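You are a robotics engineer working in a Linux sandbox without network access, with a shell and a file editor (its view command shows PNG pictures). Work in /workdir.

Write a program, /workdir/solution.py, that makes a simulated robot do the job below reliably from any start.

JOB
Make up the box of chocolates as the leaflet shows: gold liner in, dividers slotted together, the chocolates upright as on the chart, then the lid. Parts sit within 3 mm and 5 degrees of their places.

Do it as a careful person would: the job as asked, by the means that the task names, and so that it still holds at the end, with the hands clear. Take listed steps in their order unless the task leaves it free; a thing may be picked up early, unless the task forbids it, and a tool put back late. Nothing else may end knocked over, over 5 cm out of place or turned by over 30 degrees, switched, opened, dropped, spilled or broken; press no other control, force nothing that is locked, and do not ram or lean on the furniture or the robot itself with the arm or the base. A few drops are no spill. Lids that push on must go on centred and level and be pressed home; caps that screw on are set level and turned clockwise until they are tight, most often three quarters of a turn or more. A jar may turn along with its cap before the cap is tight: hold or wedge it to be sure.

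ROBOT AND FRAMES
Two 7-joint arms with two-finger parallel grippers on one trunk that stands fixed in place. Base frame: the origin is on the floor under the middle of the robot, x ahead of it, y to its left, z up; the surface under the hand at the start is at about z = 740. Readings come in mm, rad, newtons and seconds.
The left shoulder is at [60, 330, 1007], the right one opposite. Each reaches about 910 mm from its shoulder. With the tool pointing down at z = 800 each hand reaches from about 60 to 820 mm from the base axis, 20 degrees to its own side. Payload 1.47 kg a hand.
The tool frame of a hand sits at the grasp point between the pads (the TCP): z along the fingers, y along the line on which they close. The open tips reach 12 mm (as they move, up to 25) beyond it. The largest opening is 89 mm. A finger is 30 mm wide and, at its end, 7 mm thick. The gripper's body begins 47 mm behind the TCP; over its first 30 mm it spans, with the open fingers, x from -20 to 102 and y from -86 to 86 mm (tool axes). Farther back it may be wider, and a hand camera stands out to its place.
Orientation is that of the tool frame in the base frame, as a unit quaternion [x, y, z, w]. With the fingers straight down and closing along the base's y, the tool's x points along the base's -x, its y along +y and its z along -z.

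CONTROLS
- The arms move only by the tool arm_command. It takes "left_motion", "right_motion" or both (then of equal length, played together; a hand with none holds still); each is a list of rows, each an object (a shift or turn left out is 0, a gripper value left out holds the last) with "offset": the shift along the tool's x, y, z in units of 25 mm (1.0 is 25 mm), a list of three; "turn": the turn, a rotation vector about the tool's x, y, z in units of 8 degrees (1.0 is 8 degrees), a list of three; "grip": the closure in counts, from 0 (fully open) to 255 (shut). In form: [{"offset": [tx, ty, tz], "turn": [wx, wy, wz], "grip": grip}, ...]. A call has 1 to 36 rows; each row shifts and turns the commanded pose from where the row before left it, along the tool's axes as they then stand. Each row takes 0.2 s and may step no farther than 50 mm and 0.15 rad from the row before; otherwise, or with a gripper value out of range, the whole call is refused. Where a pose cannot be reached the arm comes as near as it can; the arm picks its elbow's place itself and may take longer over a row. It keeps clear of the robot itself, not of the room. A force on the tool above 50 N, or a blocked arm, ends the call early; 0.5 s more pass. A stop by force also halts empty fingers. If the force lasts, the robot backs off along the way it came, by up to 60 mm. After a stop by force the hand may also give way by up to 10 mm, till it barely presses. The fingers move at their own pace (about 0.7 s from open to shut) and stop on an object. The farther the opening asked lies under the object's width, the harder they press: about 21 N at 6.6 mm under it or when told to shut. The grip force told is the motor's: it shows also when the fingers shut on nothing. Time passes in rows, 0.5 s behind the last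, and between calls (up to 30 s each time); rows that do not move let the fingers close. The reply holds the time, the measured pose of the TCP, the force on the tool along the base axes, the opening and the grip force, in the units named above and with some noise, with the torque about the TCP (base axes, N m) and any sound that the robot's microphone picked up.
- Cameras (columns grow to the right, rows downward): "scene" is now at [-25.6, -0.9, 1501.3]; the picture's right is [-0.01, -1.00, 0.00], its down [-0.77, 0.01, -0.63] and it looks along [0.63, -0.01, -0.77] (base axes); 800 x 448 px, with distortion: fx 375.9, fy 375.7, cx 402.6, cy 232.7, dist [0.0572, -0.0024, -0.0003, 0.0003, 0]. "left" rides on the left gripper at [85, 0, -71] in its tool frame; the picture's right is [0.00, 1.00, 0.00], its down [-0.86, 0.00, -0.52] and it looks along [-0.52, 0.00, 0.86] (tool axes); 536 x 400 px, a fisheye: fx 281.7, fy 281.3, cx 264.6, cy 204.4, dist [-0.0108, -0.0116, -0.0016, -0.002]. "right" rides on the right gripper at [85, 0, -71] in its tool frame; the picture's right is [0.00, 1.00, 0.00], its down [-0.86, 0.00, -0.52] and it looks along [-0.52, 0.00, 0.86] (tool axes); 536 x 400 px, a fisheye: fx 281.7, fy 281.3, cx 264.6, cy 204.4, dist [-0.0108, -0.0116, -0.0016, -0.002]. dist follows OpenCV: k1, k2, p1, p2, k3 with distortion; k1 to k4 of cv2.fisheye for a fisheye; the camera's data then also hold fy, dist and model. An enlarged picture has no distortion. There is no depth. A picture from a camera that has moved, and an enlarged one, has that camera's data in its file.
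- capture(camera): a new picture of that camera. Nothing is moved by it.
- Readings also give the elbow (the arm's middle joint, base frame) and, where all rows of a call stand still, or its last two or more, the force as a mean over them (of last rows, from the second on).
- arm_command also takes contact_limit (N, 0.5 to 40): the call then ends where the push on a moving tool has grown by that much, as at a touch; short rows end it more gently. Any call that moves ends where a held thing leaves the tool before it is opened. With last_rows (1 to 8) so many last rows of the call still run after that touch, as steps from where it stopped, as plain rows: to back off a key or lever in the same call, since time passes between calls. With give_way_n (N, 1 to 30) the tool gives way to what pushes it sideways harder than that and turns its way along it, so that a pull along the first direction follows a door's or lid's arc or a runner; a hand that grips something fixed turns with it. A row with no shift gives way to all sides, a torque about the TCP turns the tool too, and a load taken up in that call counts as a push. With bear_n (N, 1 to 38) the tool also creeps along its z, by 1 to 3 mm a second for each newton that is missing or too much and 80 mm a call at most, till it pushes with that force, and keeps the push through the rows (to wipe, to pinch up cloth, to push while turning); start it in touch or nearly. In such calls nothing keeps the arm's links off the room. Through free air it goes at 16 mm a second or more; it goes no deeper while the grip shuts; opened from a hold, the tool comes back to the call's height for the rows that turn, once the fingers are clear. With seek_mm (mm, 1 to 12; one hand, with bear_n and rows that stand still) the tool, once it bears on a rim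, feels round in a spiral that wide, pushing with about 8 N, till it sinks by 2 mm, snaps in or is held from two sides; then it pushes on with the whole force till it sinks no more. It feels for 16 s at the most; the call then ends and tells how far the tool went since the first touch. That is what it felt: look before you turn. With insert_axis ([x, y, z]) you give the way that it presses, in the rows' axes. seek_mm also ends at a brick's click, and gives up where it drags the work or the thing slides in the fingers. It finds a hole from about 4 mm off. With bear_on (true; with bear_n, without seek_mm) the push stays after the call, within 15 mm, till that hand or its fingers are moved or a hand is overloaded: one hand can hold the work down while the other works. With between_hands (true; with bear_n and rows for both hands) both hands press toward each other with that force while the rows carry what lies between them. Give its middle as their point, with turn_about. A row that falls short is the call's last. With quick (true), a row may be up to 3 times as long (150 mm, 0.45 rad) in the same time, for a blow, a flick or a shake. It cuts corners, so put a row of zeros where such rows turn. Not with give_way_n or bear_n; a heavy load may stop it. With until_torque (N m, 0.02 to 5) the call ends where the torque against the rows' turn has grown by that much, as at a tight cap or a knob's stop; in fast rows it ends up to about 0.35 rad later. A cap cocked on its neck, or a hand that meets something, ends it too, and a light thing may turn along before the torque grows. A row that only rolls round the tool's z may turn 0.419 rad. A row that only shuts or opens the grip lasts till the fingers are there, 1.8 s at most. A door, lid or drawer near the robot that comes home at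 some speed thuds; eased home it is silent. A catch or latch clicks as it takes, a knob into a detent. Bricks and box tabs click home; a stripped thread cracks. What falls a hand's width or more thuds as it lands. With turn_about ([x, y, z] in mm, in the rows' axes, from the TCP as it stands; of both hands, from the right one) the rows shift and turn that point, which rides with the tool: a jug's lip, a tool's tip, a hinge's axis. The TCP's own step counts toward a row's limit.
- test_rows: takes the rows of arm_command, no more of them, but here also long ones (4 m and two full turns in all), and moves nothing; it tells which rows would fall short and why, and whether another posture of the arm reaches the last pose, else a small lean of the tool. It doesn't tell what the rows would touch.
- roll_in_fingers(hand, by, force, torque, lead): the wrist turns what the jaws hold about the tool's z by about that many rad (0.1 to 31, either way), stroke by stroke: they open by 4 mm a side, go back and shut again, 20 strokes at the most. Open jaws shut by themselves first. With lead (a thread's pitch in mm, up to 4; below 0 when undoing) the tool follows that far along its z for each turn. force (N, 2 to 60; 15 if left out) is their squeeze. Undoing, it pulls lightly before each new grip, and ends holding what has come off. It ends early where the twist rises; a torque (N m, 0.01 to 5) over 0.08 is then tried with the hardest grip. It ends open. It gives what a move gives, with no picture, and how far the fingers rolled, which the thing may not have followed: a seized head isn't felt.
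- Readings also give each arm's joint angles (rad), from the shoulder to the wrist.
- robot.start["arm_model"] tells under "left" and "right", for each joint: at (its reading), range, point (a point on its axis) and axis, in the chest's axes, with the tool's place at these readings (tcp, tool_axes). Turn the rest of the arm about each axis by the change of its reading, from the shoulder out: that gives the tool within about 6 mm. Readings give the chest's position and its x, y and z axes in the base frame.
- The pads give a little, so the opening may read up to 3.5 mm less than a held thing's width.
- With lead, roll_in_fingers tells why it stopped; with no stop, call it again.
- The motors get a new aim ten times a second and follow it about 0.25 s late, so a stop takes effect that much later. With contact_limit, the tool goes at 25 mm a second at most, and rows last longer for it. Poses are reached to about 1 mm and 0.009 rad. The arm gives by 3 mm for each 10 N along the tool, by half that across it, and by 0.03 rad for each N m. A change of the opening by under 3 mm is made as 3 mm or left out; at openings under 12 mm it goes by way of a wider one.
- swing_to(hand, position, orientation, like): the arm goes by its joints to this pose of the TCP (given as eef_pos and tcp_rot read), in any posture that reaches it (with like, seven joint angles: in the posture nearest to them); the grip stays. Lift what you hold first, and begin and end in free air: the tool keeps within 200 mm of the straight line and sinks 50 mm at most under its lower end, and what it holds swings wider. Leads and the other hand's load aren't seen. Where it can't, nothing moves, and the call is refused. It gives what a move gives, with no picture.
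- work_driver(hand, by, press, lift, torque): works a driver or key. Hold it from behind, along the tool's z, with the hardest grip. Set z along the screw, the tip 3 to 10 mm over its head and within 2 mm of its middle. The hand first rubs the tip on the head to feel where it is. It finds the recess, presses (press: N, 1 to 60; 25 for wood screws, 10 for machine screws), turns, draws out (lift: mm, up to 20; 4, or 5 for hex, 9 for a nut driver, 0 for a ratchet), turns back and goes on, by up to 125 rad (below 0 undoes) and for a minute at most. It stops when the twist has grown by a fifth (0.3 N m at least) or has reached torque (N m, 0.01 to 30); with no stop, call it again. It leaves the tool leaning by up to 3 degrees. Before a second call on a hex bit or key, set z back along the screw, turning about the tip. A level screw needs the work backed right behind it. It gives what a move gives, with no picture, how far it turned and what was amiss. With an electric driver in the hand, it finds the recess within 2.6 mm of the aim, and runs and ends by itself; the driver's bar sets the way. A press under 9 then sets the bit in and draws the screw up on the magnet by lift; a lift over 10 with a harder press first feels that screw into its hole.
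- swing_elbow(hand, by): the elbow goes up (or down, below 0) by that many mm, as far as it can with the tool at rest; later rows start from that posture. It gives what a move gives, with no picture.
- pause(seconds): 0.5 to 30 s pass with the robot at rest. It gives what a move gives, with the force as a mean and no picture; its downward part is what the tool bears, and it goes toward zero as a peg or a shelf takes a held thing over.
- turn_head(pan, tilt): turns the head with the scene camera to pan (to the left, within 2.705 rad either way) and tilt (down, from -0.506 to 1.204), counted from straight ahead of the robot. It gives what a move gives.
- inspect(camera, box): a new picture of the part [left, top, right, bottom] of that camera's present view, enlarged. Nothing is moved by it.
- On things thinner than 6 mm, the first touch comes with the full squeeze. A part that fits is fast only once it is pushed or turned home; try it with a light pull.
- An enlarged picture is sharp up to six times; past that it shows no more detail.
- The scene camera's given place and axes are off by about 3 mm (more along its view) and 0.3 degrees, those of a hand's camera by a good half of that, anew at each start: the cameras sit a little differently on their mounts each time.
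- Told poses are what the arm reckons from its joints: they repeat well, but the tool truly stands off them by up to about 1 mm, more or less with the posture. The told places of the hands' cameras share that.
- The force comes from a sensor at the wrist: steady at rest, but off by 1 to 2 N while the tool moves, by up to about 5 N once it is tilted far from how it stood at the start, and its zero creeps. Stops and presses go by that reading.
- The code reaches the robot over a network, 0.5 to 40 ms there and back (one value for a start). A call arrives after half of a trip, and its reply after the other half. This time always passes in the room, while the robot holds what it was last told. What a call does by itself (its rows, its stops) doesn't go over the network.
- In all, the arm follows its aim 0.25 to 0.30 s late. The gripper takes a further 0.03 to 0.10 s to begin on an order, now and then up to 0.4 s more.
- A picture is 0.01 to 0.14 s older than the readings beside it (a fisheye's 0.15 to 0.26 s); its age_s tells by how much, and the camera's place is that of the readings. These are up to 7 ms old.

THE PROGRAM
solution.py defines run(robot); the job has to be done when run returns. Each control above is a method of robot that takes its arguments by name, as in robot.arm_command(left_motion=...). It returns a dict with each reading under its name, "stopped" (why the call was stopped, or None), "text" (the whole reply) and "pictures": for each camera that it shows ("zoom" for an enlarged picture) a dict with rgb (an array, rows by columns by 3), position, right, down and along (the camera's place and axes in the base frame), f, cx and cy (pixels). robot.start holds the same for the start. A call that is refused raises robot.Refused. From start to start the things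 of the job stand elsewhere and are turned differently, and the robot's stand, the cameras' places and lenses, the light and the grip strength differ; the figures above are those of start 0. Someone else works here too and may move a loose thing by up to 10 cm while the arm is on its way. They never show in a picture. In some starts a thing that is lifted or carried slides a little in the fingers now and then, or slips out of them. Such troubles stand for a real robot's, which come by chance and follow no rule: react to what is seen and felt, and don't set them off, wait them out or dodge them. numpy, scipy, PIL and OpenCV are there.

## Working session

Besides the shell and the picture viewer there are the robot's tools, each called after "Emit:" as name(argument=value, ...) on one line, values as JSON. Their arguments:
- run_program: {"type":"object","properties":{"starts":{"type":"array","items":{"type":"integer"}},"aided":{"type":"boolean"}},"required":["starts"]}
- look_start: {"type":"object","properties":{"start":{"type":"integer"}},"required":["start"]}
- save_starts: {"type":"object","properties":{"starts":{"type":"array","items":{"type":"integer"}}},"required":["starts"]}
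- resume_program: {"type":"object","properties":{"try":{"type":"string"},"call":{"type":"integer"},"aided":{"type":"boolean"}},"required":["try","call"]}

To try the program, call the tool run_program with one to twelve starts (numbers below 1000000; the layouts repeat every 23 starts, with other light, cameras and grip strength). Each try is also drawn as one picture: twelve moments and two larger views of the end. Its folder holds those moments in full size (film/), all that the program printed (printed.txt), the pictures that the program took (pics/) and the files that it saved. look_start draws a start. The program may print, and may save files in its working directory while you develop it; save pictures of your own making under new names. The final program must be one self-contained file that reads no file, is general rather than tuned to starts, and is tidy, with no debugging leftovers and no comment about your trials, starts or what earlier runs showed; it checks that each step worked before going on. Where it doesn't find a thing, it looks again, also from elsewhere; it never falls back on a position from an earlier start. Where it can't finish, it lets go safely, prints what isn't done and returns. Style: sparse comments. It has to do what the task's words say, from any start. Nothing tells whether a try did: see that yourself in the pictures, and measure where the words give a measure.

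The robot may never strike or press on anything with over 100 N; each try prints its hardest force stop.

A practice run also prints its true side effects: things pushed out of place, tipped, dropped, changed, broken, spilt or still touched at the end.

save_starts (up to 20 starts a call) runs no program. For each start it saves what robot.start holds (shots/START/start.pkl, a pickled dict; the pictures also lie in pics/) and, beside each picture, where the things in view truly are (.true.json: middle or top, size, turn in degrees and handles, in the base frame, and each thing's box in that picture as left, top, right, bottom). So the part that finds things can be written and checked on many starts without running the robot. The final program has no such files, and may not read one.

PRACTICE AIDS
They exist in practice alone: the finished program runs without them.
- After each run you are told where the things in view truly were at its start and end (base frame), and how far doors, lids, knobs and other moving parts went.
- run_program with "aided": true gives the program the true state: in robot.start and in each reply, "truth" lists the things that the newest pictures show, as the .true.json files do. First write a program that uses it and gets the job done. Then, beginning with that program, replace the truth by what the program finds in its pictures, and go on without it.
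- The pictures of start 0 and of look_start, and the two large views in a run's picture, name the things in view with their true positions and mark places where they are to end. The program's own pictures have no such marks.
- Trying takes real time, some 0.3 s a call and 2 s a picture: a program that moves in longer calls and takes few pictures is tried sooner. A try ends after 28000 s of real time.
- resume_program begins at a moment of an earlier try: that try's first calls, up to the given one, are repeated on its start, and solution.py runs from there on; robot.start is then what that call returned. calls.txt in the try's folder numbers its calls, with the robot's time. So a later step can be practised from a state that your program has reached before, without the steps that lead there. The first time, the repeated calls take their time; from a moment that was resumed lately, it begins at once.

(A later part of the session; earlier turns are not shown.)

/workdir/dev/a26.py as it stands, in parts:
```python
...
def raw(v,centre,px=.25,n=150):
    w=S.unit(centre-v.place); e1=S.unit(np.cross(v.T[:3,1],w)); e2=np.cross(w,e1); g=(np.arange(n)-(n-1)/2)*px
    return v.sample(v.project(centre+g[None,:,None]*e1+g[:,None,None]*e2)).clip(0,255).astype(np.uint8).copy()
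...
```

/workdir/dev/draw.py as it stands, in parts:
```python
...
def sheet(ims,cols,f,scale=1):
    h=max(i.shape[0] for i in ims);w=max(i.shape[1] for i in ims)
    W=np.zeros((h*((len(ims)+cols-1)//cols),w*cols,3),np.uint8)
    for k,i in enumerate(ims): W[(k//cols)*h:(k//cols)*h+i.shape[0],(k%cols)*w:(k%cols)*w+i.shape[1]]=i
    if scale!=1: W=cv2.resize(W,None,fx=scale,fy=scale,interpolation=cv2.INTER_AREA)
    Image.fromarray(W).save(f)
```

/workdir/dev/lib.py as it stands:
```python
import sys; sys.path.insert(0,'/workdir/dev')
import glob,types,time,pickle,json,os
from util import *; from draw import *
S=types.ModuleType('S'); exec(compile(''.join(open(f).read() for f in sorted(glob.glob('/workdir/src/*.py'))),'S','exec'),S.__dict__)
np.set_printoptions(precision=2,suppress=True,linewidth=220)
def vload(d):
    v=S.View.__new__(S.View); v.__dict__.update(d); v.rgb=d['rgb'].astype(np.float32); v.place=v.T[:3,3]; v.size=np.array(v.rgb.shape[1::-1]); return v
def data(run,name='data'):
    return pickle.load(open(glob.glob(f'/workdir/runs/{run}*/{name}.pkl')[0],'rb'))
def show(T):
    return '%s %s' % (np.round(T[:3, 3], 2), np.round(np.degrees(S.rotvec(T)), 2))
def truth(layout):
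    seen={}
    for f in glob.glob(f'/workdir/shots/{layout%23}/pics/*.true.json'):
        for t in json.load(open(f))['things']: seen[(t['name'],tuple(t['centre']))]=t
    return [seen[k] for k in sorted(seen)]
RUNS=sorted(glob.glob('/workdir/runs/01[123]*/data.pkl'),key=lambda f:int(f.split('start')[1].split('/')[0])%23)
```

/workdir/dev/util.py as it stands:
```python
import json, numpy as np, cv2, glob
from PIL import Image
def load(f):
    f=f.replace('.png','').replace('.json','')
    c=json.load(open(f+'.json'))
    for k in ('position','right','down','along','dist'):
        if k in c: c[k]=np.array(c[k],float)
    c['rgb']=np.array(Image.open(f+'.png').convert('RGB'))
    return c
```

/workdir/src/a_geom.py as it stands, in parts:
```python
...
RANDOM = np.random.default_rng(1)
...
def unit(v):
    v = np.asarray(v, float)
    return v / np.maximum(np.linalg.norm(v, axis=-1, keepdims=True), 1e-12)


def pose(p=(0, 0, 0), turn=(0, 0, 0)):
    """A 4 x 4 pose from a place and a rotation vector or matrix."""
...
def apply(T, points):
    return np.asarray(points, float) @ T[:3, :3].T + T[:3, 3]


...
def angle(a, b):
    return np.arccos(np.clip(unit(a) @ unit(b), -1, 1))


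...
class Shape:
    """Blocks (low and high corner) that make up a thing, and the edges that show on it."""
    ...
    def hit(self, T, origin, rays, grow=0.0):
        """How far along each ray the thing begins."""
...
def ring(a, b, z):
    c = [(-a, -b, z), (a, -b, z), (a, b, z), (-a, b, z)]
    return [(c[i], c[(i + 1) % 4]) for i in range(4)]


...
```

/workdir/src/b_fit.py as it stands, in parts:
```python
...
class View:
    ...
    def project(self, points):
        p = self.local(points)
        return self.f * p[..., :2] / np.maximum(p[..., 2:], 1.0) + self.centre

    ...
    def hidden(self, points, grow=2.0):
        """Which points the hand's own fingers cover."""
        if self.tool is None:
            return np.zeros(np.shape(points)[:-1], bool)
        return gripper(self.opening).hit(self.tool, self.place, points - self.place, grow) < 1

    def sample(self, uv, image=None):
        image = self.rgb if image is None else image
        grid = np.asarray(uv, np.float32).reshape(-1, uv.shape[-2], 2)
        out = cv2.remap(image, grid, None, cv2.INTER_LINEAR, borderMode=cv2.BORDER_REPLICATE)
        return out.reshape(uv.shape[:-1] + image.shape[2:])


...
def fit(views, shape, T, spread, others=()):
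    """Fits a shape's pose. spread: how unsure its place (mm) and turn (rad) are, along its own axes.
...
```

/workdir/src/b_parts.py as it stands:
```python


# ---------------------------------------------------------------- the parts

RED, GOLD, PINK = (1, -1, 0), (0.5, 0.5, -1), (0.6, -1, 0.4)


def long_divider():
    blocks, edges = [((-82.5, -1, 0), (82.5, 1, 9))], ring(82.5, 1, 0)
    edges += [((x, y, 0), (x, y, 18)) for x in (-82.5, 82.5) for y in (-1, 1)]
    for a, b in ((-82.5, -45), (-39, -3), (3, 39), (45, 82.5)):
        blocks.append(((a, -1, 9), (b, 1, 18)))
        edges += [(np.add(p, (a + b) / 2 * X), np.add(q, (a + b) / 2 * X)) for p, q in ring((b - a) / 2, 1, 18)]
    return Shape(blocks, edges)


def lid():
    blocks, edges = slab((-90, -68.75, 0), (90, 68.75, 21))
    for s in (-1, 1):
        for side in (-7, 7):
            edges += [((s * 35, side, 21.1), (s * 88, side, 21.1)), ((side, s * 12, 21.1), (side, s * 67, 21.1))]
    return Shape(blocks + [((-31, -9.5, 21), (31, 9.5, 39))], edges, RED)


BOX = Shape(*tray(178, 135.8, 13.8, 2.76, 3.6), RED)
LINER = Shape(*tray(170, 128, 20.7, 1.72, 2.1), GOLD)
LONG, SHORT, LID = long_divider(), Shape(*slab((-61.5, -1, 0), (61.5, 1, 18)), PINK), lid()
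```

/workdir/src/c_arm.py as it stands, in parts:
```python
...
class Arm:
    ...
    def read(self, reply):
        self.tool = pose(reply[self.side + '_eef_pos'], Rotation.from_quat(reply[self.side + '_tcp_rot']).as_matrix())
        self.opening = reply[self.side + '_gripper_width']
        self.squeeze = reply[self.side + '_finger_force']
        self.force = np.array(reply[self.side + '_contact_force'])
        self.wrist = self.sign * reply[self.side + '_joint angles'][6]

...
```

View /workdir/dev/m1.png

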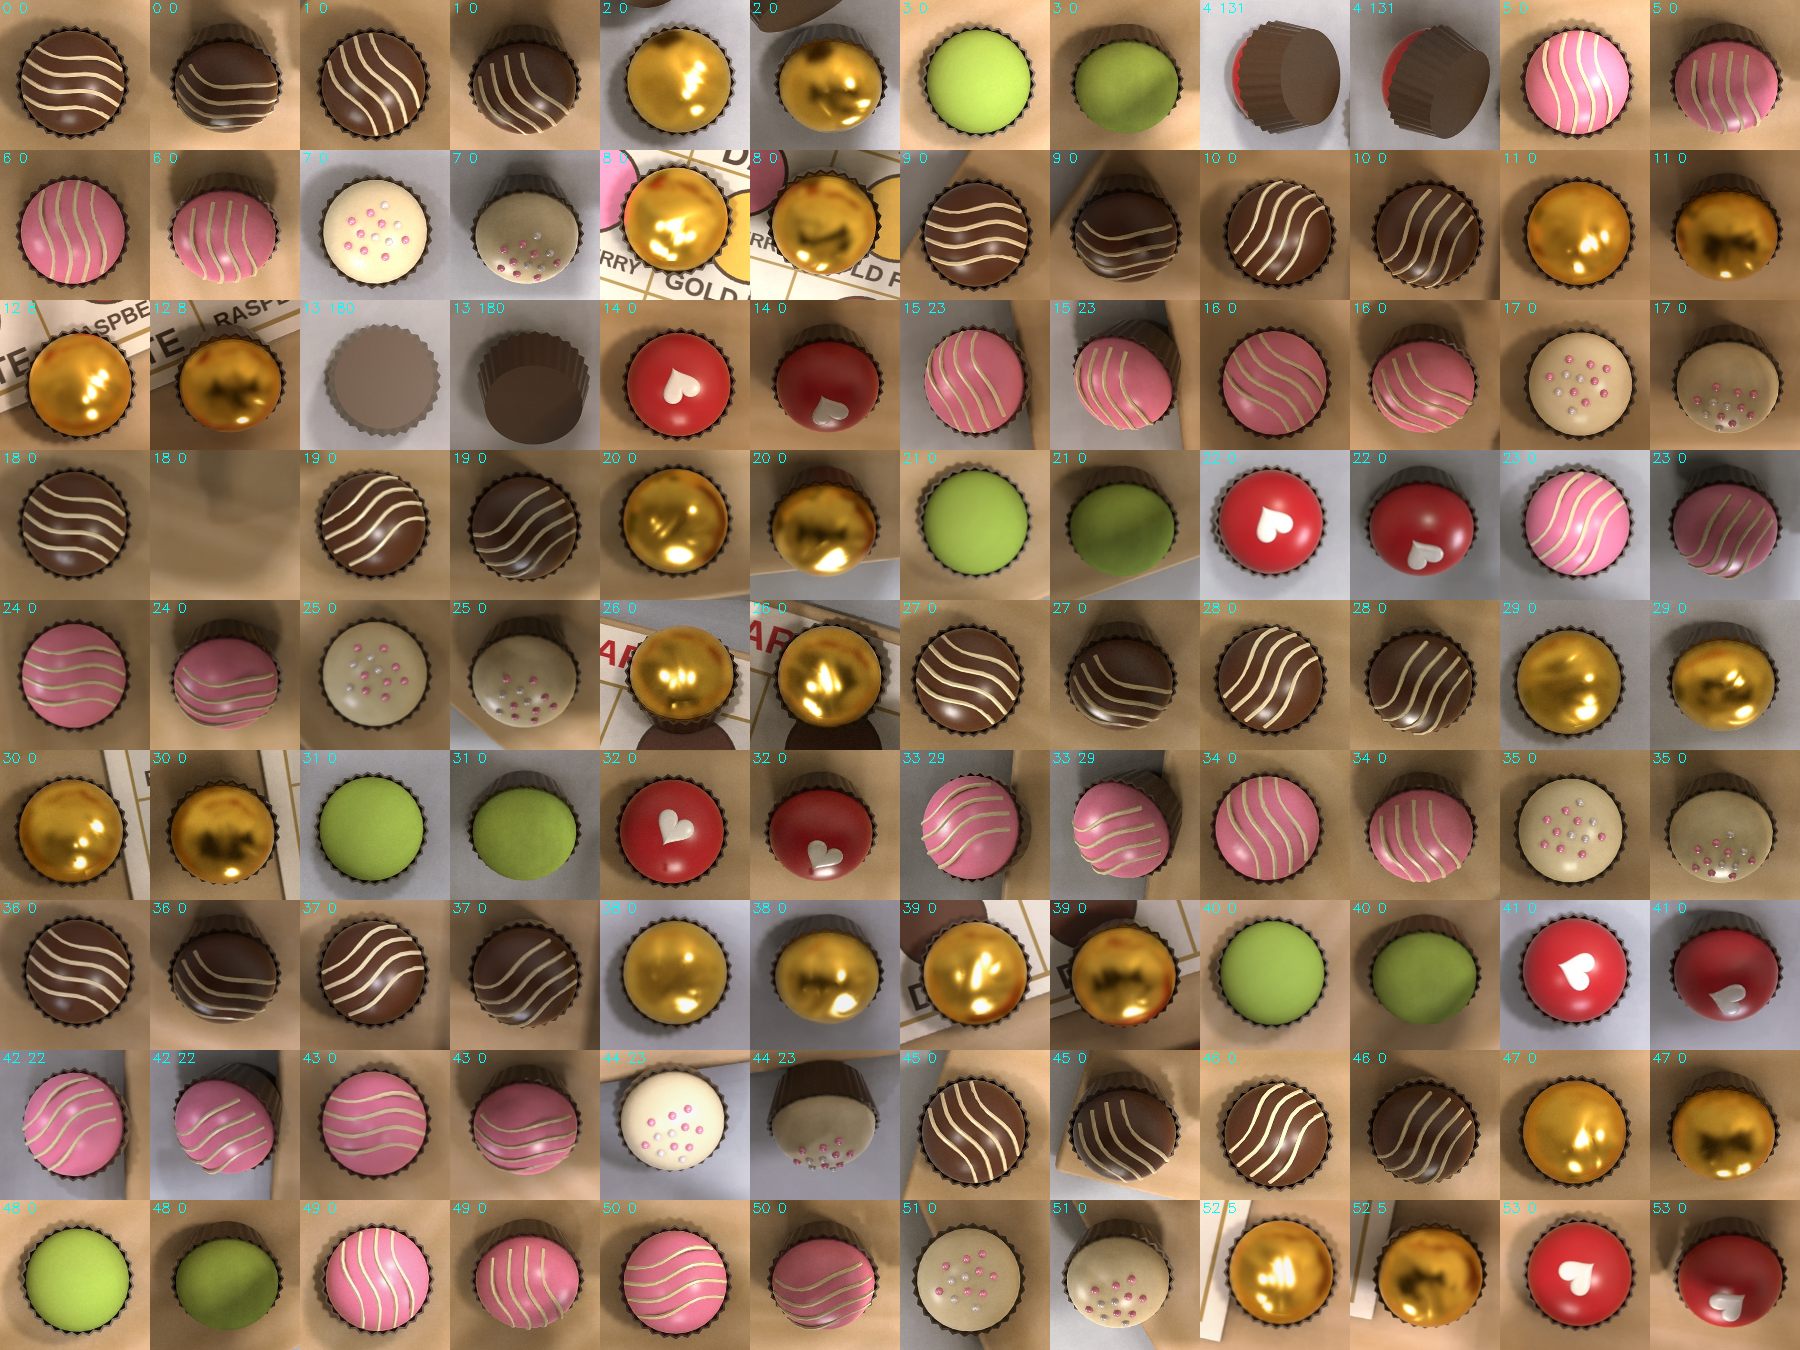

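```bash
cd /workdir && cp src/b_sweet.py dev/old_sweet.txt && cat > src/b_sweet.py <<'EOF'


# ---------------------------------------------------------------- the pose and kind of a chocolate

# Colours as (log red/green, log green/blue, log brightness beside its surroundings), with their spreads.
BROWN, CREAM = ((0.28, 0.26, -0.75), (0.13, 0.14, 0.36)), ((0.13, 0.22, 0.15), (0.1, 0.14, 0.35))
DOMES = {'raspberry': (((1.05, 0.03, 0.0), (0.22, 0.14, 0.4)), 0.1), 'white': (CREAM, 0.0),
         'green tea': (((-0.1, 0.75, -0.1), (0.11, 0.17, 0.4)), 0.0), 'dark': (BROWN, 0.3),
         'gold foil': (((0.3, 1.0, 0.0), (0.11, 0.24, 0.5)), 0.05),
         'strawberry': (((0.52, -0.06, 0.1), (0.13, 0.13, 0.35)), 0.2)}
KINDS = list(DOMES)
HEIGHT, RADIUS = 21.0, 13.5
PRE, FAINT, WEDGE, BASE, EPS, RIM = 1.0, 0.04, 2.0, 0.3, 0.15, 13.7


def hues(rgb):
    light = np.log(rgb + 12)
    return np.stack([light[..., 0] - light[..., 1], light[..., 1] - light[..., 2], light.max(-1)], -1)


def density(colours, middle, spread):
    return np.exp(-0.5 * (((colours - np.float32(middle)) / np.float32(spread)) ** 2).sum(-1)) / (15.75 * np.prod(spread))


def density_like(colours, samples):
    """How common each colour is among the samples, or among these in shadow."""
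    cell = np.array([0.035, 0.035, 0.12])
    counts = np.zeros((64, 64, 32))
    index = np.clip((np.stack([*colours.reshape(-1, 3).T]).T + [0.5, 0.5, 2.4]) / cell, 0, np.array(counts.shape) - 1)
    for shade, share in ((0, 0.6), (3, 0.27), (5, 0.13)):
        at = np.maximum(np.rint(index[samples.ravel()]).astype(int) - [0, 0, shade], 0)
        np.add.at(counts, tuple(at.T), share / max(len(at), 1) / cell.prod())
    return ndimage.map_coordinates(ndimage.gaussian_filter(counts, 1.0), index.T, order=1).reshape(samples.shape)


def outlines(depth):
    """For each angle (3 degrees apart) between a chocolate's axis and the way to the camera, as complex numbers:
    its whole outline, that of the part in front (dome or cup), and where the second stands apart from the first."""
    circle = np.exp(2j * np.pi * np.arange(40) / 40)
    cup = [(11.5, -10.5), (RIM, 1.1)]
    dome = [(12.85 * np.cos(a), 2.5 + 7.8 * np.sin(a)) for a in np.radians(np.arange(-10, 90, 10))]

    def hull(rings, a):
        r, z = np.array(rings).T[..., None]
        x, y = r * circle.real, r * circle.imag
        p = (x * np.cos(a) + z * np.sin(a) + 1j * y) * depth / (depth + x * np.sin(a) - z * np.cos(a))
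        p = p.ravel()[cv2.convexHull(np.float32([p.real.ravel(), p.imag.ravel()]).T.copy(), returnPoints=False)[:, 0]]
        p = np.append(p, p[0])
        way = np.append(0, np.cumsum(abs(np.diff(p))))
        return np.interp(np.linspace(0, way[-1], 48, endpoint=False), way, p)

    angles = np.radians(np.arange(0, 181, 3))
    whole = np.array([hull(cup + dome, a) for a in angles])
    front = np.array([hull(dome if a < np.pi / 2 else cup, a) for a in angles])
    side = unit_complex(np.roll(whole, -1, 1) - whole)[:, None]
    inside = ((front[:, :, None] - whole[:, None]) * side.conj()).imag.min(2)
    return whole, front, np.clip(inside / 1.5, 0, 1)


def unit_complex(z):
    return z / np.maximum(abs(z), 1e-9)


class Patch:
    """The part of a picture round a chocolate, seen straight on, with its edges and colours."""
    PIXEL, SIZE = 0.4, 140

    def __init__(self, view, centre):
        self.place, self.depth = view.place, np.linalg.norm(centre - view.place)
        along = unit(centre - view.place)
        right = unit(np.cross(view.T[:3, 1], along))
        self.axes = np.stack([right, np.cross(along, right), along], 1)
        grid = (np.arange(self.SIZE) - (self.SIZE - 1) / 2) * self.PIXEL
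        points = centre + grid[None, :, None] * right + grid[:, None, None] * self.axes[:, 1]
        uv = view.project(points)
        scale = view.f / self.depth
        rgb = view.sample(uv, cv2.GaussianBlur(view.rgb, (0, 0), max(0.5, 0.2 * scale)))
        seen = view.inside(uv, 0) & ~np.kron(view.hidden(points[1::4, 1::4], 1.0), np.ones((4, 4), bool))
        colours = hues(rgb)
        around = seen & (abs(np.hypot(grid[:, None], grid) - 23) < 4)
        colours[..., 2] -= np.median(colours[around, 2]) if around.any() else 5.0
        cream = density(colours, *CREAM)
        parts = [density(colours, *BROWN)]
        parts += [density(colours, *colour) * (1 - trim) + cream * trim for colour, trim in DOMES.values()]
        odds = np.log((np.stack(parts, -1) + EPS) / (density_like(colours, around)[..., None] + EPS))
        self.odds = np.float32(np.clip(odds, -2.5, 3) * seen[..., None])
        self.sums = (np.cumsum(self.odds, 1) - self.odds / 2) * self.PIXEL
        gy, gx = np.gradient(cv2.GaussianBlur(np.log(rgb + 12), (0, 0), PRE), axis=(0, 1))
        weight = seen / ((gx * gx + gy * gy).sum(-1) + (FAINT * min(1.0, 0.3 * scale + 0.2)) ** 2)
        self.lines = np.float32(np.stack([(gx * gx - gy * gy).sum(-1) * weight, 2 * (gx * gy).sum(-1) * weight, seen], -1))
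        self.outlines = outlines(self.depth)

    def blur(self, mm):
        self.maps = [cv2.GaussianBlur(self.lines, (0, 0), mm / self.PIXEL) * np.float32([1 + mm, 1 + mm, 1]),
                     self.sums[..., :4].copy(), self.sums[..., 4:].copy()]

    def trace(self, line):
        """Along a closed line: how well each piece lies on an edge, and the sums of the odds within it."""
        step = (np.roll(line, -1, 1) - np.roll(line, 1, 1)) / 2
        uv = np.float32(np.stack([line.real, line.imag], -1) / self.PIXEL + (self.SIZE - 1) / 2)
        lines, *sums = [cv2.remap(m, uv, None, cv2.INTER_LINEAR, borderMode=cv2.BORDER_REPLICATE) for m in self.maps]
        across = -step ** 2 / abs(step)
        on = across.real * lines[..., 0] + across.imag * lines[..., 1] - BASE * abs(step) * lines[..., 2]
        return on, np.einsum('ij,ijk->ik', step.imag, np.concatenate(sums, -1))

    def score(self, centres, axes):
        """For each pose: how well it lies on the edges, and how well the colours suit each kind."""
        c, a = (centres - self.place) @ self.axes, axes @ self.axes
        facing = -(a * unit(c)).sum(1)
        a = a + facing[:, None] * unit(c)
        index = np.rint(np.degrees(np.arccos(np.clip(facing, -1, 1))) / 3).astype(int)
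        turn, middle = [(v * self.depth / c[:, 2])[:, None] for v in (unit_complex(a[:, 0] + 1j * a[:, 1]), c[:, 0] + 1j * c[:, 1])]
        whole, front, apart = (table[index] for table in self.outlines)
        (outer, whole), (inner, front) = self.trace(middle + turn * whole), self.trace(middle + turn * front)
        colour = np.where(index[:, None] < 30, front[:, 1:] + (whole - front)[:, :1], front[:, :1] + (whole - front)[:, 1:])
        return (outer.sum(1) + (inner * apart).sum(1)) / 90, colour / 600


class Chocolate:
    def __init__(self, centre, axis=Z, kind=None, quality=0.0):
        self.centre, self.axis, self.kind, self.quality = np.array(centre, float), np.array(axis, float), kind, quality

    @property
    def tilt(self):
        return angle(self.axis, Z)


def fit_chocolate(views, centre, spread, axis=None, lean=0.2, count=700):
    """Fits a chocolate near centre (spread: mm along x, y, z); with no axis given it may lie any way."""
    patches = [Patch(view, centre) for view in views]
    spread = np.array(spread, float)
    centres = centre + RANDOM.normal(size=(2 * count, 3)) * spread
    if axis is None:
        axes = unit(RANDOM.normal(size=centres.shape) + 3 * Z * (RANDOM.random((2 * count, 1)) < 0.3))
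    else:
        axes = unit(axis + lean * RANDOM.normal(size=centres.shape))
    for blur, keep in ((1.5, 60), (1.1, 40), (0.8, 25), (0.5, 15), (0.35, 10), (0.3, 6), (0.3, 1)):
        for patch in patches:
            patch.blur(blur)
        edge, colour = (np.mean(v, 0) for v in zip(*[patch.score(centres, axes) for patch in patches]))
        value = WEDGE * edge + colour.max(1)
        prior = 0.02 * (((centres - centre) / spread) ** 2).sum(1)
        if axis is not None:
            prior += 0.04 * (1 - axes @ axis) / lean ** 2
        best = np.argsort(prior - value)[:keep]
        if keep > 1:
            parents = np.concatenate([best, RANDOM.choice(best, count)])
            noise = RANDOM.normal(size=(2, len(parents), 3)) * RANDOM.random((len(parents), 1)) * blur
            noise[:, :keep] = 0
            centres = centres[parents] + noise[0] * np.minimum(spread, [1.5, 1.5, 2.5])
            axes = unit(axes[parents] + noise[1] * min(lean, 0.25) * 1.5)
    i = best[0]
    second, first = np.sort(colour[i])[-2:]
    found = Chocolate(centres[i], axes[i], KINDS[colour[i].argmax()] if first - second > 0.15 else None, value[i])
    found.edge, found.colour = edge[i], colour[i]
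    return found
EOF
cd dev && cat > a15.py <<'EOF'
from lib import *
def drawc(v,c,px=.2,n=220,centre=None):
    centre=c.centre if centre is None else centre
    w=S.unit(centre-v.place); e1=S.unit(np.cross(v.T[:3,1],w)); e2=np.cross(w,e1); g=(np.arange(n)-(n-1)/2)*px
    im=v.sample(v.project(centre+g[None,:,None]*e1+g[:,None,None]*e2)).clip(0,255).astype(np.uint8).copy(); D=np.linalg.norm(centre-v.place)
    u=S.unit(np.cross(c.axis,[.31,.57,.76])); t=np.linspace(0,6.28,40)[:,None]; o=np.cos(t)*u+np.sin(t)*np.cross(c.axis,u)
    for (r,z),col in zip([(11.5,-10.5),(13.7,1.1),(8,8.6),(0,10.3)],[(0,0,255),(0,255,255),(0,255,0),(0,255,0)]):
        p=c.centre+r*o+z*c.axis-v.place; q=np.c_[p@e1,p@e2]/(p@w)[:,None]*D/px+(n-1)/2
        for x,y in q.round().astype(int):
            if 0<=x<n and 0<=y<n: im[y,x]=col
    return im
EOF
cat > a25.py <<'EOF'
from a15 import *
allc=[x for f in sorted(glob.glob('/workdir/runs/014*/chocs.pkl')) for x in pickle.load(open(f,'rb'))]
def test(which=slice(0,2),verbose=False,**kw):
    old={k:S.__dict__[k] for k in kw}; S.__dict__.update(kw); rng=np.random.default_rng(0); res=[]; ims=[]; t0=time.time(); wrong=0
    for k,(t,vs) in enumerate(allc):
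        if k==18: continue
        c=np.array(t['centre'],float); vs=list(map(vload,vs))[which]
        f=S.fit_chocolate(vs,c+rng.normal(size=3)*[2.5,2.5,2 if len(vs)>1 else .3],[3,3,3 if len(vs)>1 else .5])
        e=f.centre-c; dt=np.degrees(f.tilt)-t['tilt']; res.append([*e,dt,f.quality]); w=not t['name'].startswith(str(f.kind)); wrong+=w
        if verbose and (abs(dt)>8 or np.linalg.norm(e)>2.5 or w): print(k,t['name'],t['tilt'],f.kind,e,round(dt,1),round(f.quality,2),round(f.edge,2),f.colour); ims+=[drawc(v,f) for v in vs]
    res=np.array(res); print(kw,which,'med',np.median(res,0),'mad',np.median(abs(res-np.median(res,0)),0),'tilt',np.percentile(abs(res[:,3]),[80,90,96,100]).round(1),'wrong',wrong,'qmin',res[:,4].min().round(2),round(time.time()-t0),flush=True)
    if ims: sheet(ims[:32],8,'m1.png')
    S.__dict__.update(old)
if __name__=='__main__':
    test(verbose=True)
EOF
python3 a25.py
```

```text
3 green tea chocolate 0 green tea [-0.54  0.28  2.6 ] 6.3 4.1 0.91 [-0.09 -0.07  2.29 -0.03 -0.04 -0.09]
4 raspberry chocolate 131 None [-1.09  0.38  1.17] -0.7 4.75 1.06 [2.63 2.53 2.49 2.56 2.49 2.59]
6 strawberry chocolate 0 strawberry [-0.29 -1.44  0.74] 8.0 3.64 0.75 [ 0.67  0.41 -0.03  0.34  0.07  2.14]
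7 white chocolate 0 None [-1.69 -1.75  0.43] 1.9 4.25 0.89 [1.57 2.47 0.2  2.41 1.16 2.12]
8 gold foil chocolate 0 gold foil [ 0.95  0.53 -0.5 ] 12.6 3.67 0.72 [0.03 0.09 0.06 0.04 2.23 0.05]
10 dark chocolate 0 dark [-2.14 -1.25  1.81] 6.8 2.74 0.68 [-0.48 -0.05 -0.73  1.38 -0.48 -0.34]
11 gold foil chocolate 0 gold foil [-2.87 -0.38 -1.26] 2.8 3.8 0.96 [-0.    0.04 -0.02  0.06  1.88  0.01]
12 gold foil chocolate 8 gold foil [-3.33 -0.34 -3.3 ] -6.4 3.5 0.79 [-0.    0.04 -0.    0.05  1.93  0.01]
13 green tea chocolate 180 dark [-1.83 -0.82  4.68] -147.7 3.05 0.81 [-0.8   0.26 -1.23  1.43 -0.94 -0.54]
17 white chocolate 0 white [-3.34 -0.49 -1.26] 5.9 1.35 0.87 [-1.38 -0.39 -1.86 -0.89 -1.57 -1.05]
19 dark chocolate 0 dark [-0.29  0.21  3.16] 9.2 2.82 0.67 [-0.53  0.1  -0.79  1.49 -0.57 -0.36]
21 green tea chocolate 0 green tea [ 1.83 -0.08  2.69] 6.0 4.04 0.9 [-0.07 -0.04  2.23 -0.   -0.04 -0.06]
23 strawberry chocolate 0 strawberry [ 1.55 -0.14  2.66] 2.2 4.02 0.88 [0.66 0.67 0.06 0.67 0.25 2.27]
26 gold foil chocolate 0 gold foil [ 1.16 -1.83 -2.02] 5.7 3.84 0.88 [0.06 0.2  0.06 0.19 2.08 0.09]
28 dark chocolate 0 dark [-1.47  0.88  2.27] 5.7 3.03 0.67 [-0.35  0.29 -0.65  1.69 -0.36 -0.17]
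29 gold foil chocolate 0 gold foil [-1.95  1.58 -1.34] 6.3 4.09 0.91 [0.18 0.3  0.19 0.3  2.28 0.21]
30 gold foil chocolate 0 gold foil [-1.84  1.8  -0.57] 13.1 3.79 0.85 [0.   0.04 0.   0.04 2.08 0.01]
35 white chocolate 0 white [-2.42  1.53 -0.38] 6.5 1.85 0.87 [-1.02  0.1  -1.65 -0.48 -1.23 -0.68]
37 dark chocolate 0 dark [0.89 0.27 2.58] 8.2 2.74 0.7 [-0.59  0.16 -0.9   1.34 -0.66 -0.31]
46 dark chocolate 0 dark [-1.53  0.82  0.63] 12.6 2.84 0.69 [-0.46 -0.04 -0.65  1.46 -0.46 -0.34]
49 strawberry chocolate 0 strawberry [-2.06  0.85 -1.37] 4.0 3.76 0.8 [ 0.53  0.46 -0.15  0.36 -0.    2.16]
51 white chocolate 0 white [-2.27 -1.33 -2.15] 7.5 2.49 0.87 [-0.7   0.74 -1.54  0.07 -1.02 -0.22]
52 gold foil chocolate 5 gold foil [ 0.28 -0.9   0.03] 11.1 3.86 0.83 [0.02 0.09 0.01 0.05 2.19 0.03]
{} slice(0, 2, None) med [-0.9  -0.21  0.63  4.31  3.67] mad [0.93 0.6  0.91 2.19 0.38] tilt [  6.9   9.   12.6 147.7] wrong 3 qmin 1.35 9
```

View /workdir/dev/m1.png

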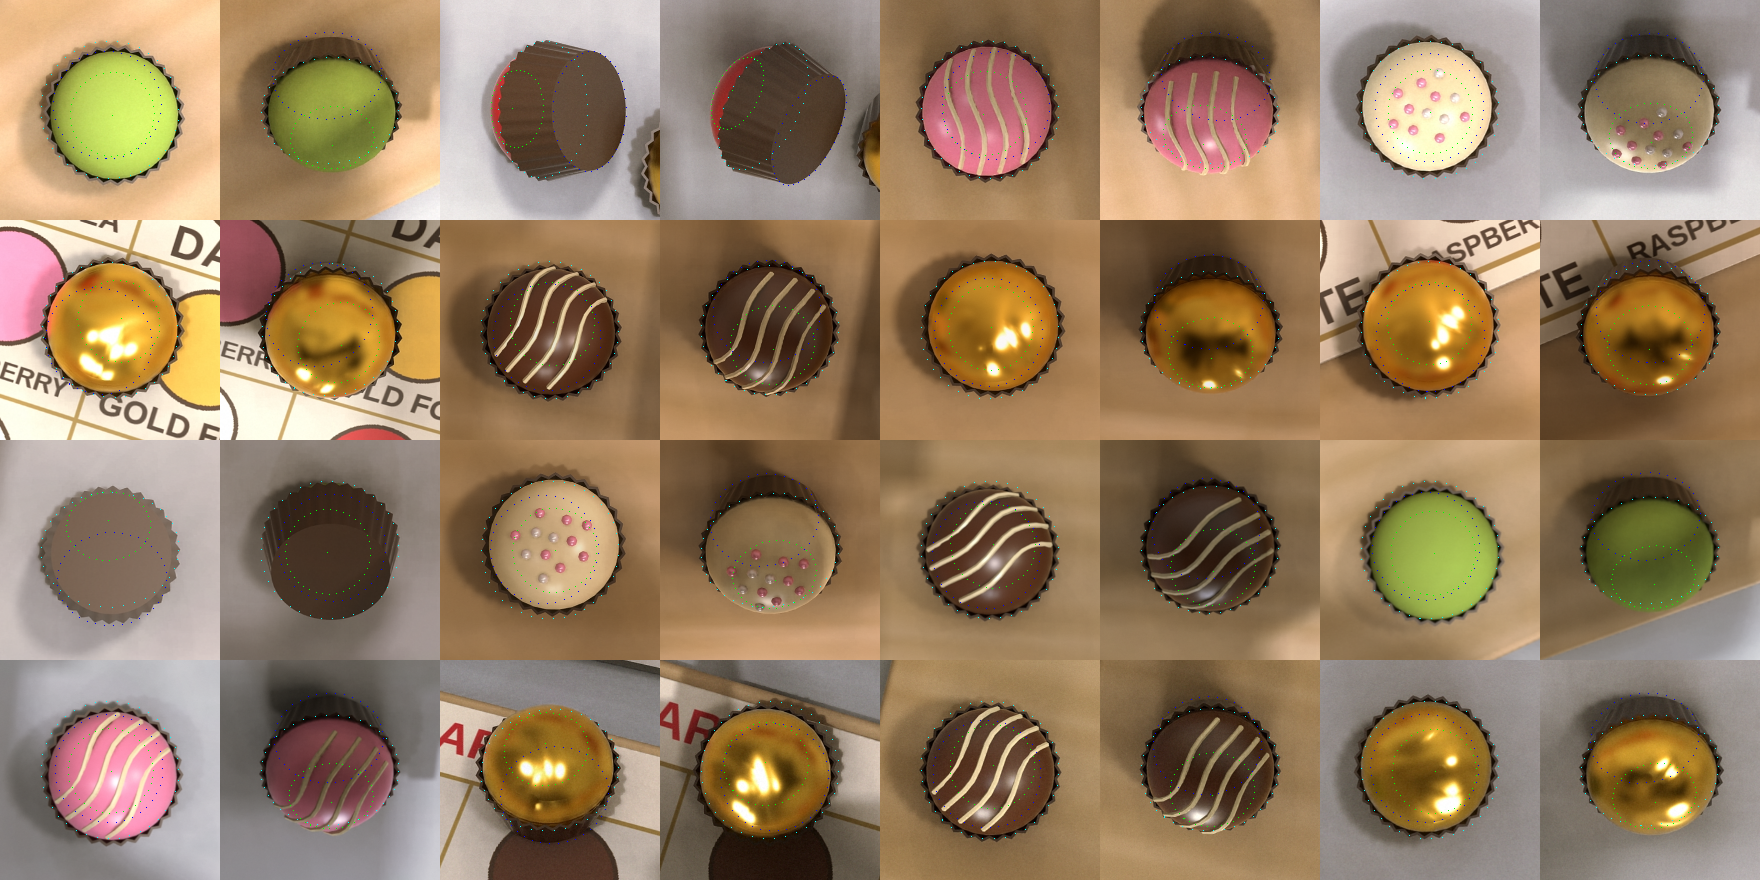

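```bash
cd /workdir/dev && cat > a27.py <<'EOF'
from a26 import *
# colour statistics of domes / cups / background
rows={}
for k,(t,vs) in enumerate(allc):
    if k==18 or t['tilt']>10: continue
    c=np.array(t['centre'],float)
    for j,v in enumerate(map(vload,vs)):
        im=raw(v,c+[0,0,4],.25,220).astype(np.float32); h=S.hues(im); g=(np.arange(220)-109.5)*.25; r=np.hypot(g[:,None],g)
        bg=np.median(h[abs(r-23)<4],0); d=np.median(h[r<9],0)
        rows.setdefault(t['name'],[]).append([*d,*bg])
for n,r in rows.items():
    r=np.array(r); r[:,2]-=r[:,5]; print(n,len(r),'min',r.min(0),'med',np.median(r,0),'max',r.max(0))
for k in (4,13):
    for v in map(vload,allc[k][1]):
        im=raw(v,np.array(allc[k][0]['centre'],float),.25,220).astype(np.float32); h=S.hues(im); print(k,np.percentile(h[np.hypot(g[:,None],g)<10],[10,50,90],axis=0).ravel(),np.median(h[abs(np.hypot(g[:,None],g)-23)<4],0))
EOF
python3 a27.py
```

```text
dark chocolate 22 min [ 0.24  0.2  -1.03  0.05  0.06  4.95] med [ 0.32  0.26 -0.59  0.2   0.31  5.16] max [ 0.4   0.3  -0.31  0.26  0.37  5.42]
gold foil chocolate 24 min [ 0.28  0.97 -0.17  0.03 -0.05  4.77] med [ 0.3   1.06 -0.01  0.19  0.21  5.13] max [0.38 1.14 0.28 0.25 0.36 5.58]
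green tea chocolate 10 min [-0.13  0.72 -0.32  0.02 -0.02  4.92] med [-0.1   0.78 -0.08  0.19  0.27  5.21] max [-0.06  0.81  0.08  0.22  0.33  5.57]
strawberry chocolate 18 min [ 0.35 -0.17 -0.16  0.02 -0.02  4.91] med [ 0.54 -0.08  0.13  0.21  0.31  5.15] max [ 0.61 -0.01  0.36  0.26  0.37  5.41]
white chocolate 10 min [ 0.09  0.22 -0.21  0.03 -0.01  4.94] med [0.14 0.26 0.09 0.19 0.31 5.09] max [0.2  0.35 0.28 0.25 0.36 5.3 ]
raspberry chocolate 10 min [ 0.91 -0.06 -0.41  0.01 -0.06  4.93] med [1.03 0.05 0.03 0.2  0.3  5.2 ] max [1.17 0.15 0.15 0.25 0.37 5.34]
4 [0.22 0.2  4.51 0.28 0.27 4.66 0.31 0.32 4.72] [ 0.03 -0.    5.42]
4 [0.2  0.15 4.36 0.23 0.22 4.47 0.48 0.27 4.6 ] [0.06 0.02 5.11]
13 [0.17 0.14 4.89 0.18 0.15 4.92 0.19 0.17 4.96] [0.05 0.02 5.35]
13 [0.25 0.24 4.14 0.28 0.26 4.36 0.31 0.29 4.39] [0.08 0.06 5.05]
```

```bash
cd /workdir && python3 - <<'EOF'
import re
s=open('src/b_sweet.py').read()
s=s.replace("""BROWN, CREAM = ((0.28, 0.26, -0.75), (0.13, 0.14, 0.36)), ((0.13, 0.22, 0.15), (0.1, 0.14, 0.35))""","""BROWN, CREAM = ((0.27, 0.25, -0.72), (0.11, 0.12, 0.36)), ((0.13, 0.25, 0.15), (0.08, 0.11, 0.3))""")
s=s.replace("PRE, FAINT, WEDGE, BASE, EPS, RIM = 1.0, 0.04, 2.0, 0.3, 0.15, 13.7","PRE, FAINT, WEDGE, BASE, EPS, RIM, TEX, TEX0 = 1.0, 0.04, 2.0, 0.3, 0.4, 13.7, 2.5, 0.45")
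old=s[s.index("        odds = np.log((np.stack(parts"):s.index("        self.outlines = outlines")]
new='''        gy, gx = np.gradient(cv2.GaussianBlur(np.log(rgb + 12), (0, 0), PRE), axis=(0, 1))
        steep = (gx * gx + gy * gy).sum(-1)
        weight = seen / (steep + (FAINT * min(1.0, 0.3 * scale + 0.2)) ** 2)
        self.lines = np.float32(np.stack([(gx * gx - gy * gy).sum(-1) * weight, 2 * (gx * gy).sum(-1) * weight, seen], -1))
        odds = np.log((np.stack(parts, -1) + EPS) / (np.minimum(density_like(colours, around), 20)[..., None] + EPS))
        odds[..., 1 + KINDS.index('dark')] += TEX * (np.minimum(steep * weight, 0.8) - TEX0)
        self.sums = np.float32(np.cumsum(odds * seen[..., None], 1) - odds * seen[..., None] / 2) * self.PIXEL
'''
s=s.replace(old,new).replace("cell = np.array([0.035, 0.035, 0.12])\n    counts = np.zeros((64, 64, 32))","cell = np.array([0.028, 0.028, 0.12])\n    counts = np.zeros((72, 72, 32))").replace("np.stack([*colours.reshape(-1, 3).T]).T + [0.5, 0.5, 2.4]","colours.reshape(-1, 3) + [0.4, 0.5, 2.4]")
open('src/b_sweet.py','w').write(s)
EOF
cd dev && cat > t.py <<'EOF'
from a25 import *
test(verbose=True)
test(WEDGE=3.); test(WEDGE=5.); test(PRE=1.5,FAINT=.03); test(FAINT=.025); test(FAINT=.07); test(RIM=13.4); test(RIM=14.)
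test(slice(0,1)); test(slice(1,2))
EOF
python3 t.py | grep -v '^[0-9]* .* 0 .* [0-8]\.[0-9] [0-9.]* [0-9.]* \['
```

```text
4 raspberry chocolate 131 None [-1.18  0.47  1.03] -2.7 4.83 1.06 [2.68 2.6  2.58 2.72 2.58 2.64]
8 gold foil chocolate 0 gold foil [0.84 0.55 0.11] 13.4 3.18 0.74 [0.01 0.08 0.02 0.48 1.7  0.03]
12 gold foil chocolate 8 gold foil [-3.31 -0.25 -3.49] -3.8 2.93 0.78 [0.01 0.05 0.01 0.48 1.36 0.02]
13 green tea chocolate 180 None [-2.33 -0.12  0.91] -4.1 3.29 0.74 [1.78 1.78 1.78 1.82 1.78 1.78]
19 dark chocolate 0 dark [-0.31  0.32  3.43] 9.0 3.51 0.67 [-0.31  0.31 -0.65  2.18 -0.39 -0.14]
30 gold foil chocolate 0 gold foil [-1.8   1.79 -0.74] 15.1 3.27 0.85 [0.01 0.04 0.01 0.49 1.57 0.02]
39 gold foil chocolate 0 gold foil [-0.11 -0.28 -1.44] 11.5 3.16 0.85 [-0.04  0.02 -0.04  0.48  1.46 -0.03]
46 dark chocolate 0 dark [-1.61  0.95  0.38] 11.5 3.19 0.69 [-0.36  0.09 -0.61  1.82 -0.41 -0.24]
51 white chocolate 0 white [-1.45 -0.08 -0.14] 10.4 3.03 0.84 [-0.27  1.34 -1.54  0.64 -0.66  0.28]
52 gold foil chocolate 5 gold foil [ 0.19 -1.13 -0.15] 10.8 3.28 0.83 [ 0.01  0.09 -0.01  0.5   1.61  0.03]
{} slice(0, 2, None) med [-0.84 -0.09  0.73  3.87  3.37] mad [0.77 0.55 0.87 2.57 0.19] tilt [ 6.9 10.1 11.5 15.1] wrong 2 qmin 2.0 9
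{'WEDGE': 3.0} slice(0, 2, None) med [-0.49 -0.11  1.09  4.65  4.17] mad [0.88 0.69 1.18 2.05 0.23] tilt [ 7.1  8.4 16.3 52. ] wrong 2 qmin 2.86 8
{'WEDGE': 5.0} slice(0, 2, None) med [-0.44 -0.11  0.98  4.4   5.81] mad [0.78 0.6  1.38 1.78 0.3 ] tilt [ 6.2  7.6 10.2 14. ] wrong 2 qmin 4.61 8
{'PRE': 1.5, 'FAINT': 0.03} slice(0, 2, None) med [-0.57 -0.05  0.94  3.16  3.66] mad [0.87 0.6  0.9  1.62 0.2 ] tilt [ 6.6  9.9 13.2 54.4] wrong 2 qmin 2.13 8
{'FAINT': 0.025} slice(0, 2, None) med [-0.5  -0.04  0.89  4.57  3.49] mad [0.74 0.6  1.4  2.39 0.22] tilt [ 8.1 12.  16.2 30.7] wrong 2 qmin 2.13 8
{'FAINT': 0.07} slice(0, 2, None) med [-0.92 -0.12  0.7   3.76  3.1 ] mad [0.92 0.58 0.61 2.21 0.21] tilt [ 6.1  8.1  9.7 14.5] wrong 2 qmin 1.77 9
{'RIM': 13.4} slice(0, 2, None) med [-0.6  -0.1   0.76  4.11  3.22] mad [0.62 0.72 1.35 2.05 0.21] tilt [ 8.1 15.6 29.3 44.7] wrong 2 qmin 1.89 9
{'RIM': 14.0} slice(0, 2, None) med [-1.27 -0.14  0.54  3.25  3.61] mad [0.96 0.49 0.65 1.87 0.25] tilt [ 6.   7.6  8.4 13. ] wrong 2 qmin 2.16 9
{} slice(0, 1, None) med [-0.53 -0.03  0.16 20.91  3.45] mad [0.96 0.76 0.18 5.12 0.26] tilt [24.7 26.7 30.2 41.5] wrong 2 qmin 2.02 4
{} slice(1, 2, None) med [-0.97 -0.12  0.14  3.77  3.41] mad [0.91 0.62 0.25 2.14 0.23] tilt [ 7.8 13.4 16.6 35.1] wrong 2 qmin 1.3 4
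```

```bash
cd /workdir && sed -i 's/^PRE, FAINT, WEDGE, BASE, EPS, RIM, TEX, TEX0 = .*/PRE, FAINT, WEDGE, BASE, EPS, RIM, TEX, TEX0 = 1.0, 0.06, 3.0, 0.3, 0.4, 14.0, 2.5, 0.45/' src/b_sweet.py
cat > src/b_survey.py <<'EOF'


# ---------------------------------------------------------------- the table, seen from the head

TABLE, CELL = 740.0, 2.0
MAP = np.stack(np.meshgrid(np.arange(200, 1100, CELL), np.arange(-660, 660, CELL), [756.0], indexing='ij'), -1)[:, :, 0]


def cells(points):
    index = np.rint((np.asarray(points)[..., :2] - MAP[0, 0, :2]) / CELL).astype(int)
    return tuple(np.moveaxis(np.clip(index, 0, np.array(MAP.shape[:2]) - 1), -1, 0))


def band(value, lo, hi, soft=0.06):
    return np.clip(np.minimum(value - lo, hi - value) / soft + 0.5, 0, 1)


def match(image, pattern, reach, yaws):
    """Where and at what yaw a pattern (a function of its own x and y) lies best on a map."""
    image = cv2.resize(np.float32(image), None, fx=0.5, fy=0.5, interpolation=cv2.INTER_AREA)
    u, v = np.mgrid[-reach:reach + 1:4, -reach:reach + 1:4]
    best = (-np.inf,)
    for yaw in yaws:
        kernel = np.float32(pattern(u * np.cos(yaw) + v * np.sin(yaw), v * np.cos(yaw) - u * np.sin(yaw)))
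        response = cv2.filter2D(image, -1, kernel / np.maximum(kernel, 0).sum(), borderType=cv2.BORDER_CONSTANT)
        i, j = np.unravel_index(response.argmax(), response.shape)
        best = max(best, (response[i, j], i, j, yaw))
    return MAP[2 * best[1], 2 * best[2]] + [1, 1, 0], best[3], best[0]


def oblong(length, width, border):
    def pattern(x, y):
        beyond = np.maximum(abs(x) - length / 2, abs(y) - width / 2)
        return np.where(beyond < 0, 1.0, -1.5 * (beyond < border))
    return pattern


def ribboned(x, y):
    return np.where((np.minimum(abs(x), abs(y)) < 7) & (abs(x) < 88) & (abs(y) < 66), -2.5, oblong(184, 146, 14)(x, y))


class Survey:
    """A map of the table made from enlarged pictures of the head's camera."""

    def __init__(self, views):
        self.views, self.eye = views, views[0].place
        self.rgb, self.source = np.zeros(MAP.shape, np.float32), np.full(MAP.shape[:2], -1)
        best = np.zeros(MAP.shape[:2])
        for index, view in enumerate(views):
            uv = view.project(MAP)
            margin = np.minimum(uv, view.size - 1 - uv).min(-1)
            rgb, shared = view.sample(uv, cv2.GaussianBlur(view.rgb, (0, 0), 1.0)), (margin > 0) & (best > 0)
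            if shared.sum() > 100:
                rgb *= np.median((self.rgb[shared] + 1) / (rgb[shared] + 1), 0)
            better = margin > best
            self.rgb[better], self.source[better], best[better] = rgb[better], index, margin[better]
        self.colours = hues(self.rgb)
        plain = self.colours[(best > 0) & (abs(self.colours[..., :2]).max(-1) < 0.25)]
        self.colours -= np.median(plain, 0)
        self.red, self.yellow, self.light = np.moveaxis(self.colours, -1, 0)

    def seen_at(self, point, z):
        """The place of something at height z that shows at this point of the map."""
        return self.eye + (point - self.eye) * (z - self.eye[2]) / (point[2] - self.eye[2])

    def covered(self, shape, T, grow=0.0):
        return np.isfinite(shape.hit(T, self.eye, MAP[::2, ::2] - self.eye, grow)).repeat(2, 0).repeat(2, 1)

    def board(self):
        wood = band(self.red, 0.09, 0.36) * band(self.yellow, 0.17, 0.55)
        grey = band(self.red, -0.15, 0.08) * band(self.yellow, -0.2, 0.15)
        point, yaw, _ = match(wood - grey, oblong(*(BOARD.hi - BOARD.lo)[:2], 24), 520, np.radians(np.arange(-9, 10, 1.5)))
        T = pose(self.seen_at(point, TABLE + BOARD.hi[2]) - BOARD.hi[2] * Z, yaw * Z)
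        return fit(self.views, BOARD, T, [4, 4, 0.1, 1e-4, 1e-4, 0.01])
EOF
cat >> src/b_parts.py <<'EOF'
BOARD = Shape([((-170, -425, 0), (170, 425, 8))], ring(170, 425, 8), (0.6, 0.3, -0.9), piece=30)
EOF
cd dev && cat > s1.py <<'EOF'
from lib import *
SV=lambda i: S.Survey([vload(t) for t in pickle.load(open(RUNS[i],'rb'))['tiles']])
def top(sv): return sv.rgb.clip(0,255).astype(np.uint8)[::-1,::-1].copy()
def px(p): p=np.asarray(p); return (int(round((658-p[1])/2)),int(round((1098-p[0])/2)))
if __name__=='__main__':
  for i in range(0,23,2):
    t0=time.time(); sv=SV(i); T,q=sv.board(); sh=[t for t in truth(i) if t['name'].startswith('short')][0]['centre']
    # measure edges along profiles
    out=[]
    for o,d,w in (((-170,0),(-1,0),(0,1)),((170,0),(1,0),(0,1)),((0,425),(0,1),(1,0)),((0,-425),(0,-1),(1,0))):
        s=np.arange(-15,15,.25); L=400 if w[1] else 150; a=np.linspace(-L,L,60)
        P=np.array(o)+s[None,:,None]*d+a[:,None,None]*w; P=S.apply(T,np.concatenate([P,8+0*P[...,:1]],-1)); pr=[]
        for row in P:
            v=sv.views[sv.source[S.cells(row[60])]]; h=S.hues(v.sample(v.project(row)[None])[0]); pr.append(h[:,0]+h[:,1])
        g=-np.gradient(S.ndimage.gaussian_filter1d(np.median(pr,0),2)); out.append(s[g.argmax()])
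    print(i,show(T),round(q,2),np.array(sh)-T[:3,3],out,round(time.time()-t0,1))
EOF
python3 s1.py
```

```text
0 [698.85 -13.29 740.02] [-0.   -0.    0.31] 0.71 [-118.85 -266.71   21.98] [np.float64(4.5), np.float64(1.5), np.float64(0.5), np.float64(13.75)] 0.6
2 [747.48 -73.37 739.99] [-0.   0.  -0.2] 0.69 [-117.48 -256.63   22.01] [np.float64(4.5), np.float64(5.25), np.float64(9.75), np.float64(0.5)] 0.6
4 [647.75 -86.78 740.01] [ 0.   -0.    0.01] 0.67 [-117.75 -243.22   21.99] [np.float64(7.25), np.float64(14.25), np.float64(-5.25), np.float64(0.5)] 0.5
6 [696.99  24.88 739.99] [-0.    0.    0.16] 0.75 [-116.99 -254.88   22.01] [np.float64(4.25), np.float64(13.5), np.float64(11.75), np.float64(0.25)] 0.5
8 [742.    15.61 739.99] [-0.    0.    0.09] 0.77 [-112.   -245.61   22.01] [np.float64(4.5), np.float64(1.0), np.float64(9.5), np.float64(0.5)] 0.6
10 [645.98  22.99 739.98] [ 0.    0.   -0.12] 0.73 [-115.98 -252.99   22.02] [np.float64(3.75), np.float64(11.25), np.float64(8.5), np.float64(0.5)] 0.6
12 [650.43 -22.38 740.01] [ 0.   -0.   -1.14] 0.55 [-120.43 -257.62   21.99] [np.float64(14.0), np.float64(0.0), np.float64(-12.75), np.float64(-0.25)] 0.5
14 [706.55  87.51 739.99] [ 0.    0.   -0.15] 0.76 [-126.55 -267.51   22.01] [np.float64(6.5), np.float64(0.5), np.float64(0.25), np.float64(13.0)] 0.5
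16 [697.48 -25.29 739.97] [-0.    0.   -0.13] 0.75 [-117.48 -254.71   22.03] [np.float64(4.0), np.float64(-0.25), np.float64(8.75), np.float64(0.5)] 0.5
18 [699.12  37.58 739.98] [0.   0.   0.03] 0.72 [-119.12 -267.58   22.02] [np.float64(7.0), np.float64(0.0), np.float64(0.0), np.float64(13.75)] 0.5
20 [643.23 -68.62 739.98] [-0.    0.   -0.13] 0.73 [-113.23 -261.38   22.02] [np.float64(3.5), np.float64(13.0), np.float64(0.75), np.float64(10.25)] 0.5
22 [708.09 -24.81 740.02] [-0.   -0.    0.06] 0.77 [-128.09 -255.19   21.98] [np.float64(7.75), np.float64(1.0), np.float64(14.0), np.float64(0.25)] 0.5
```

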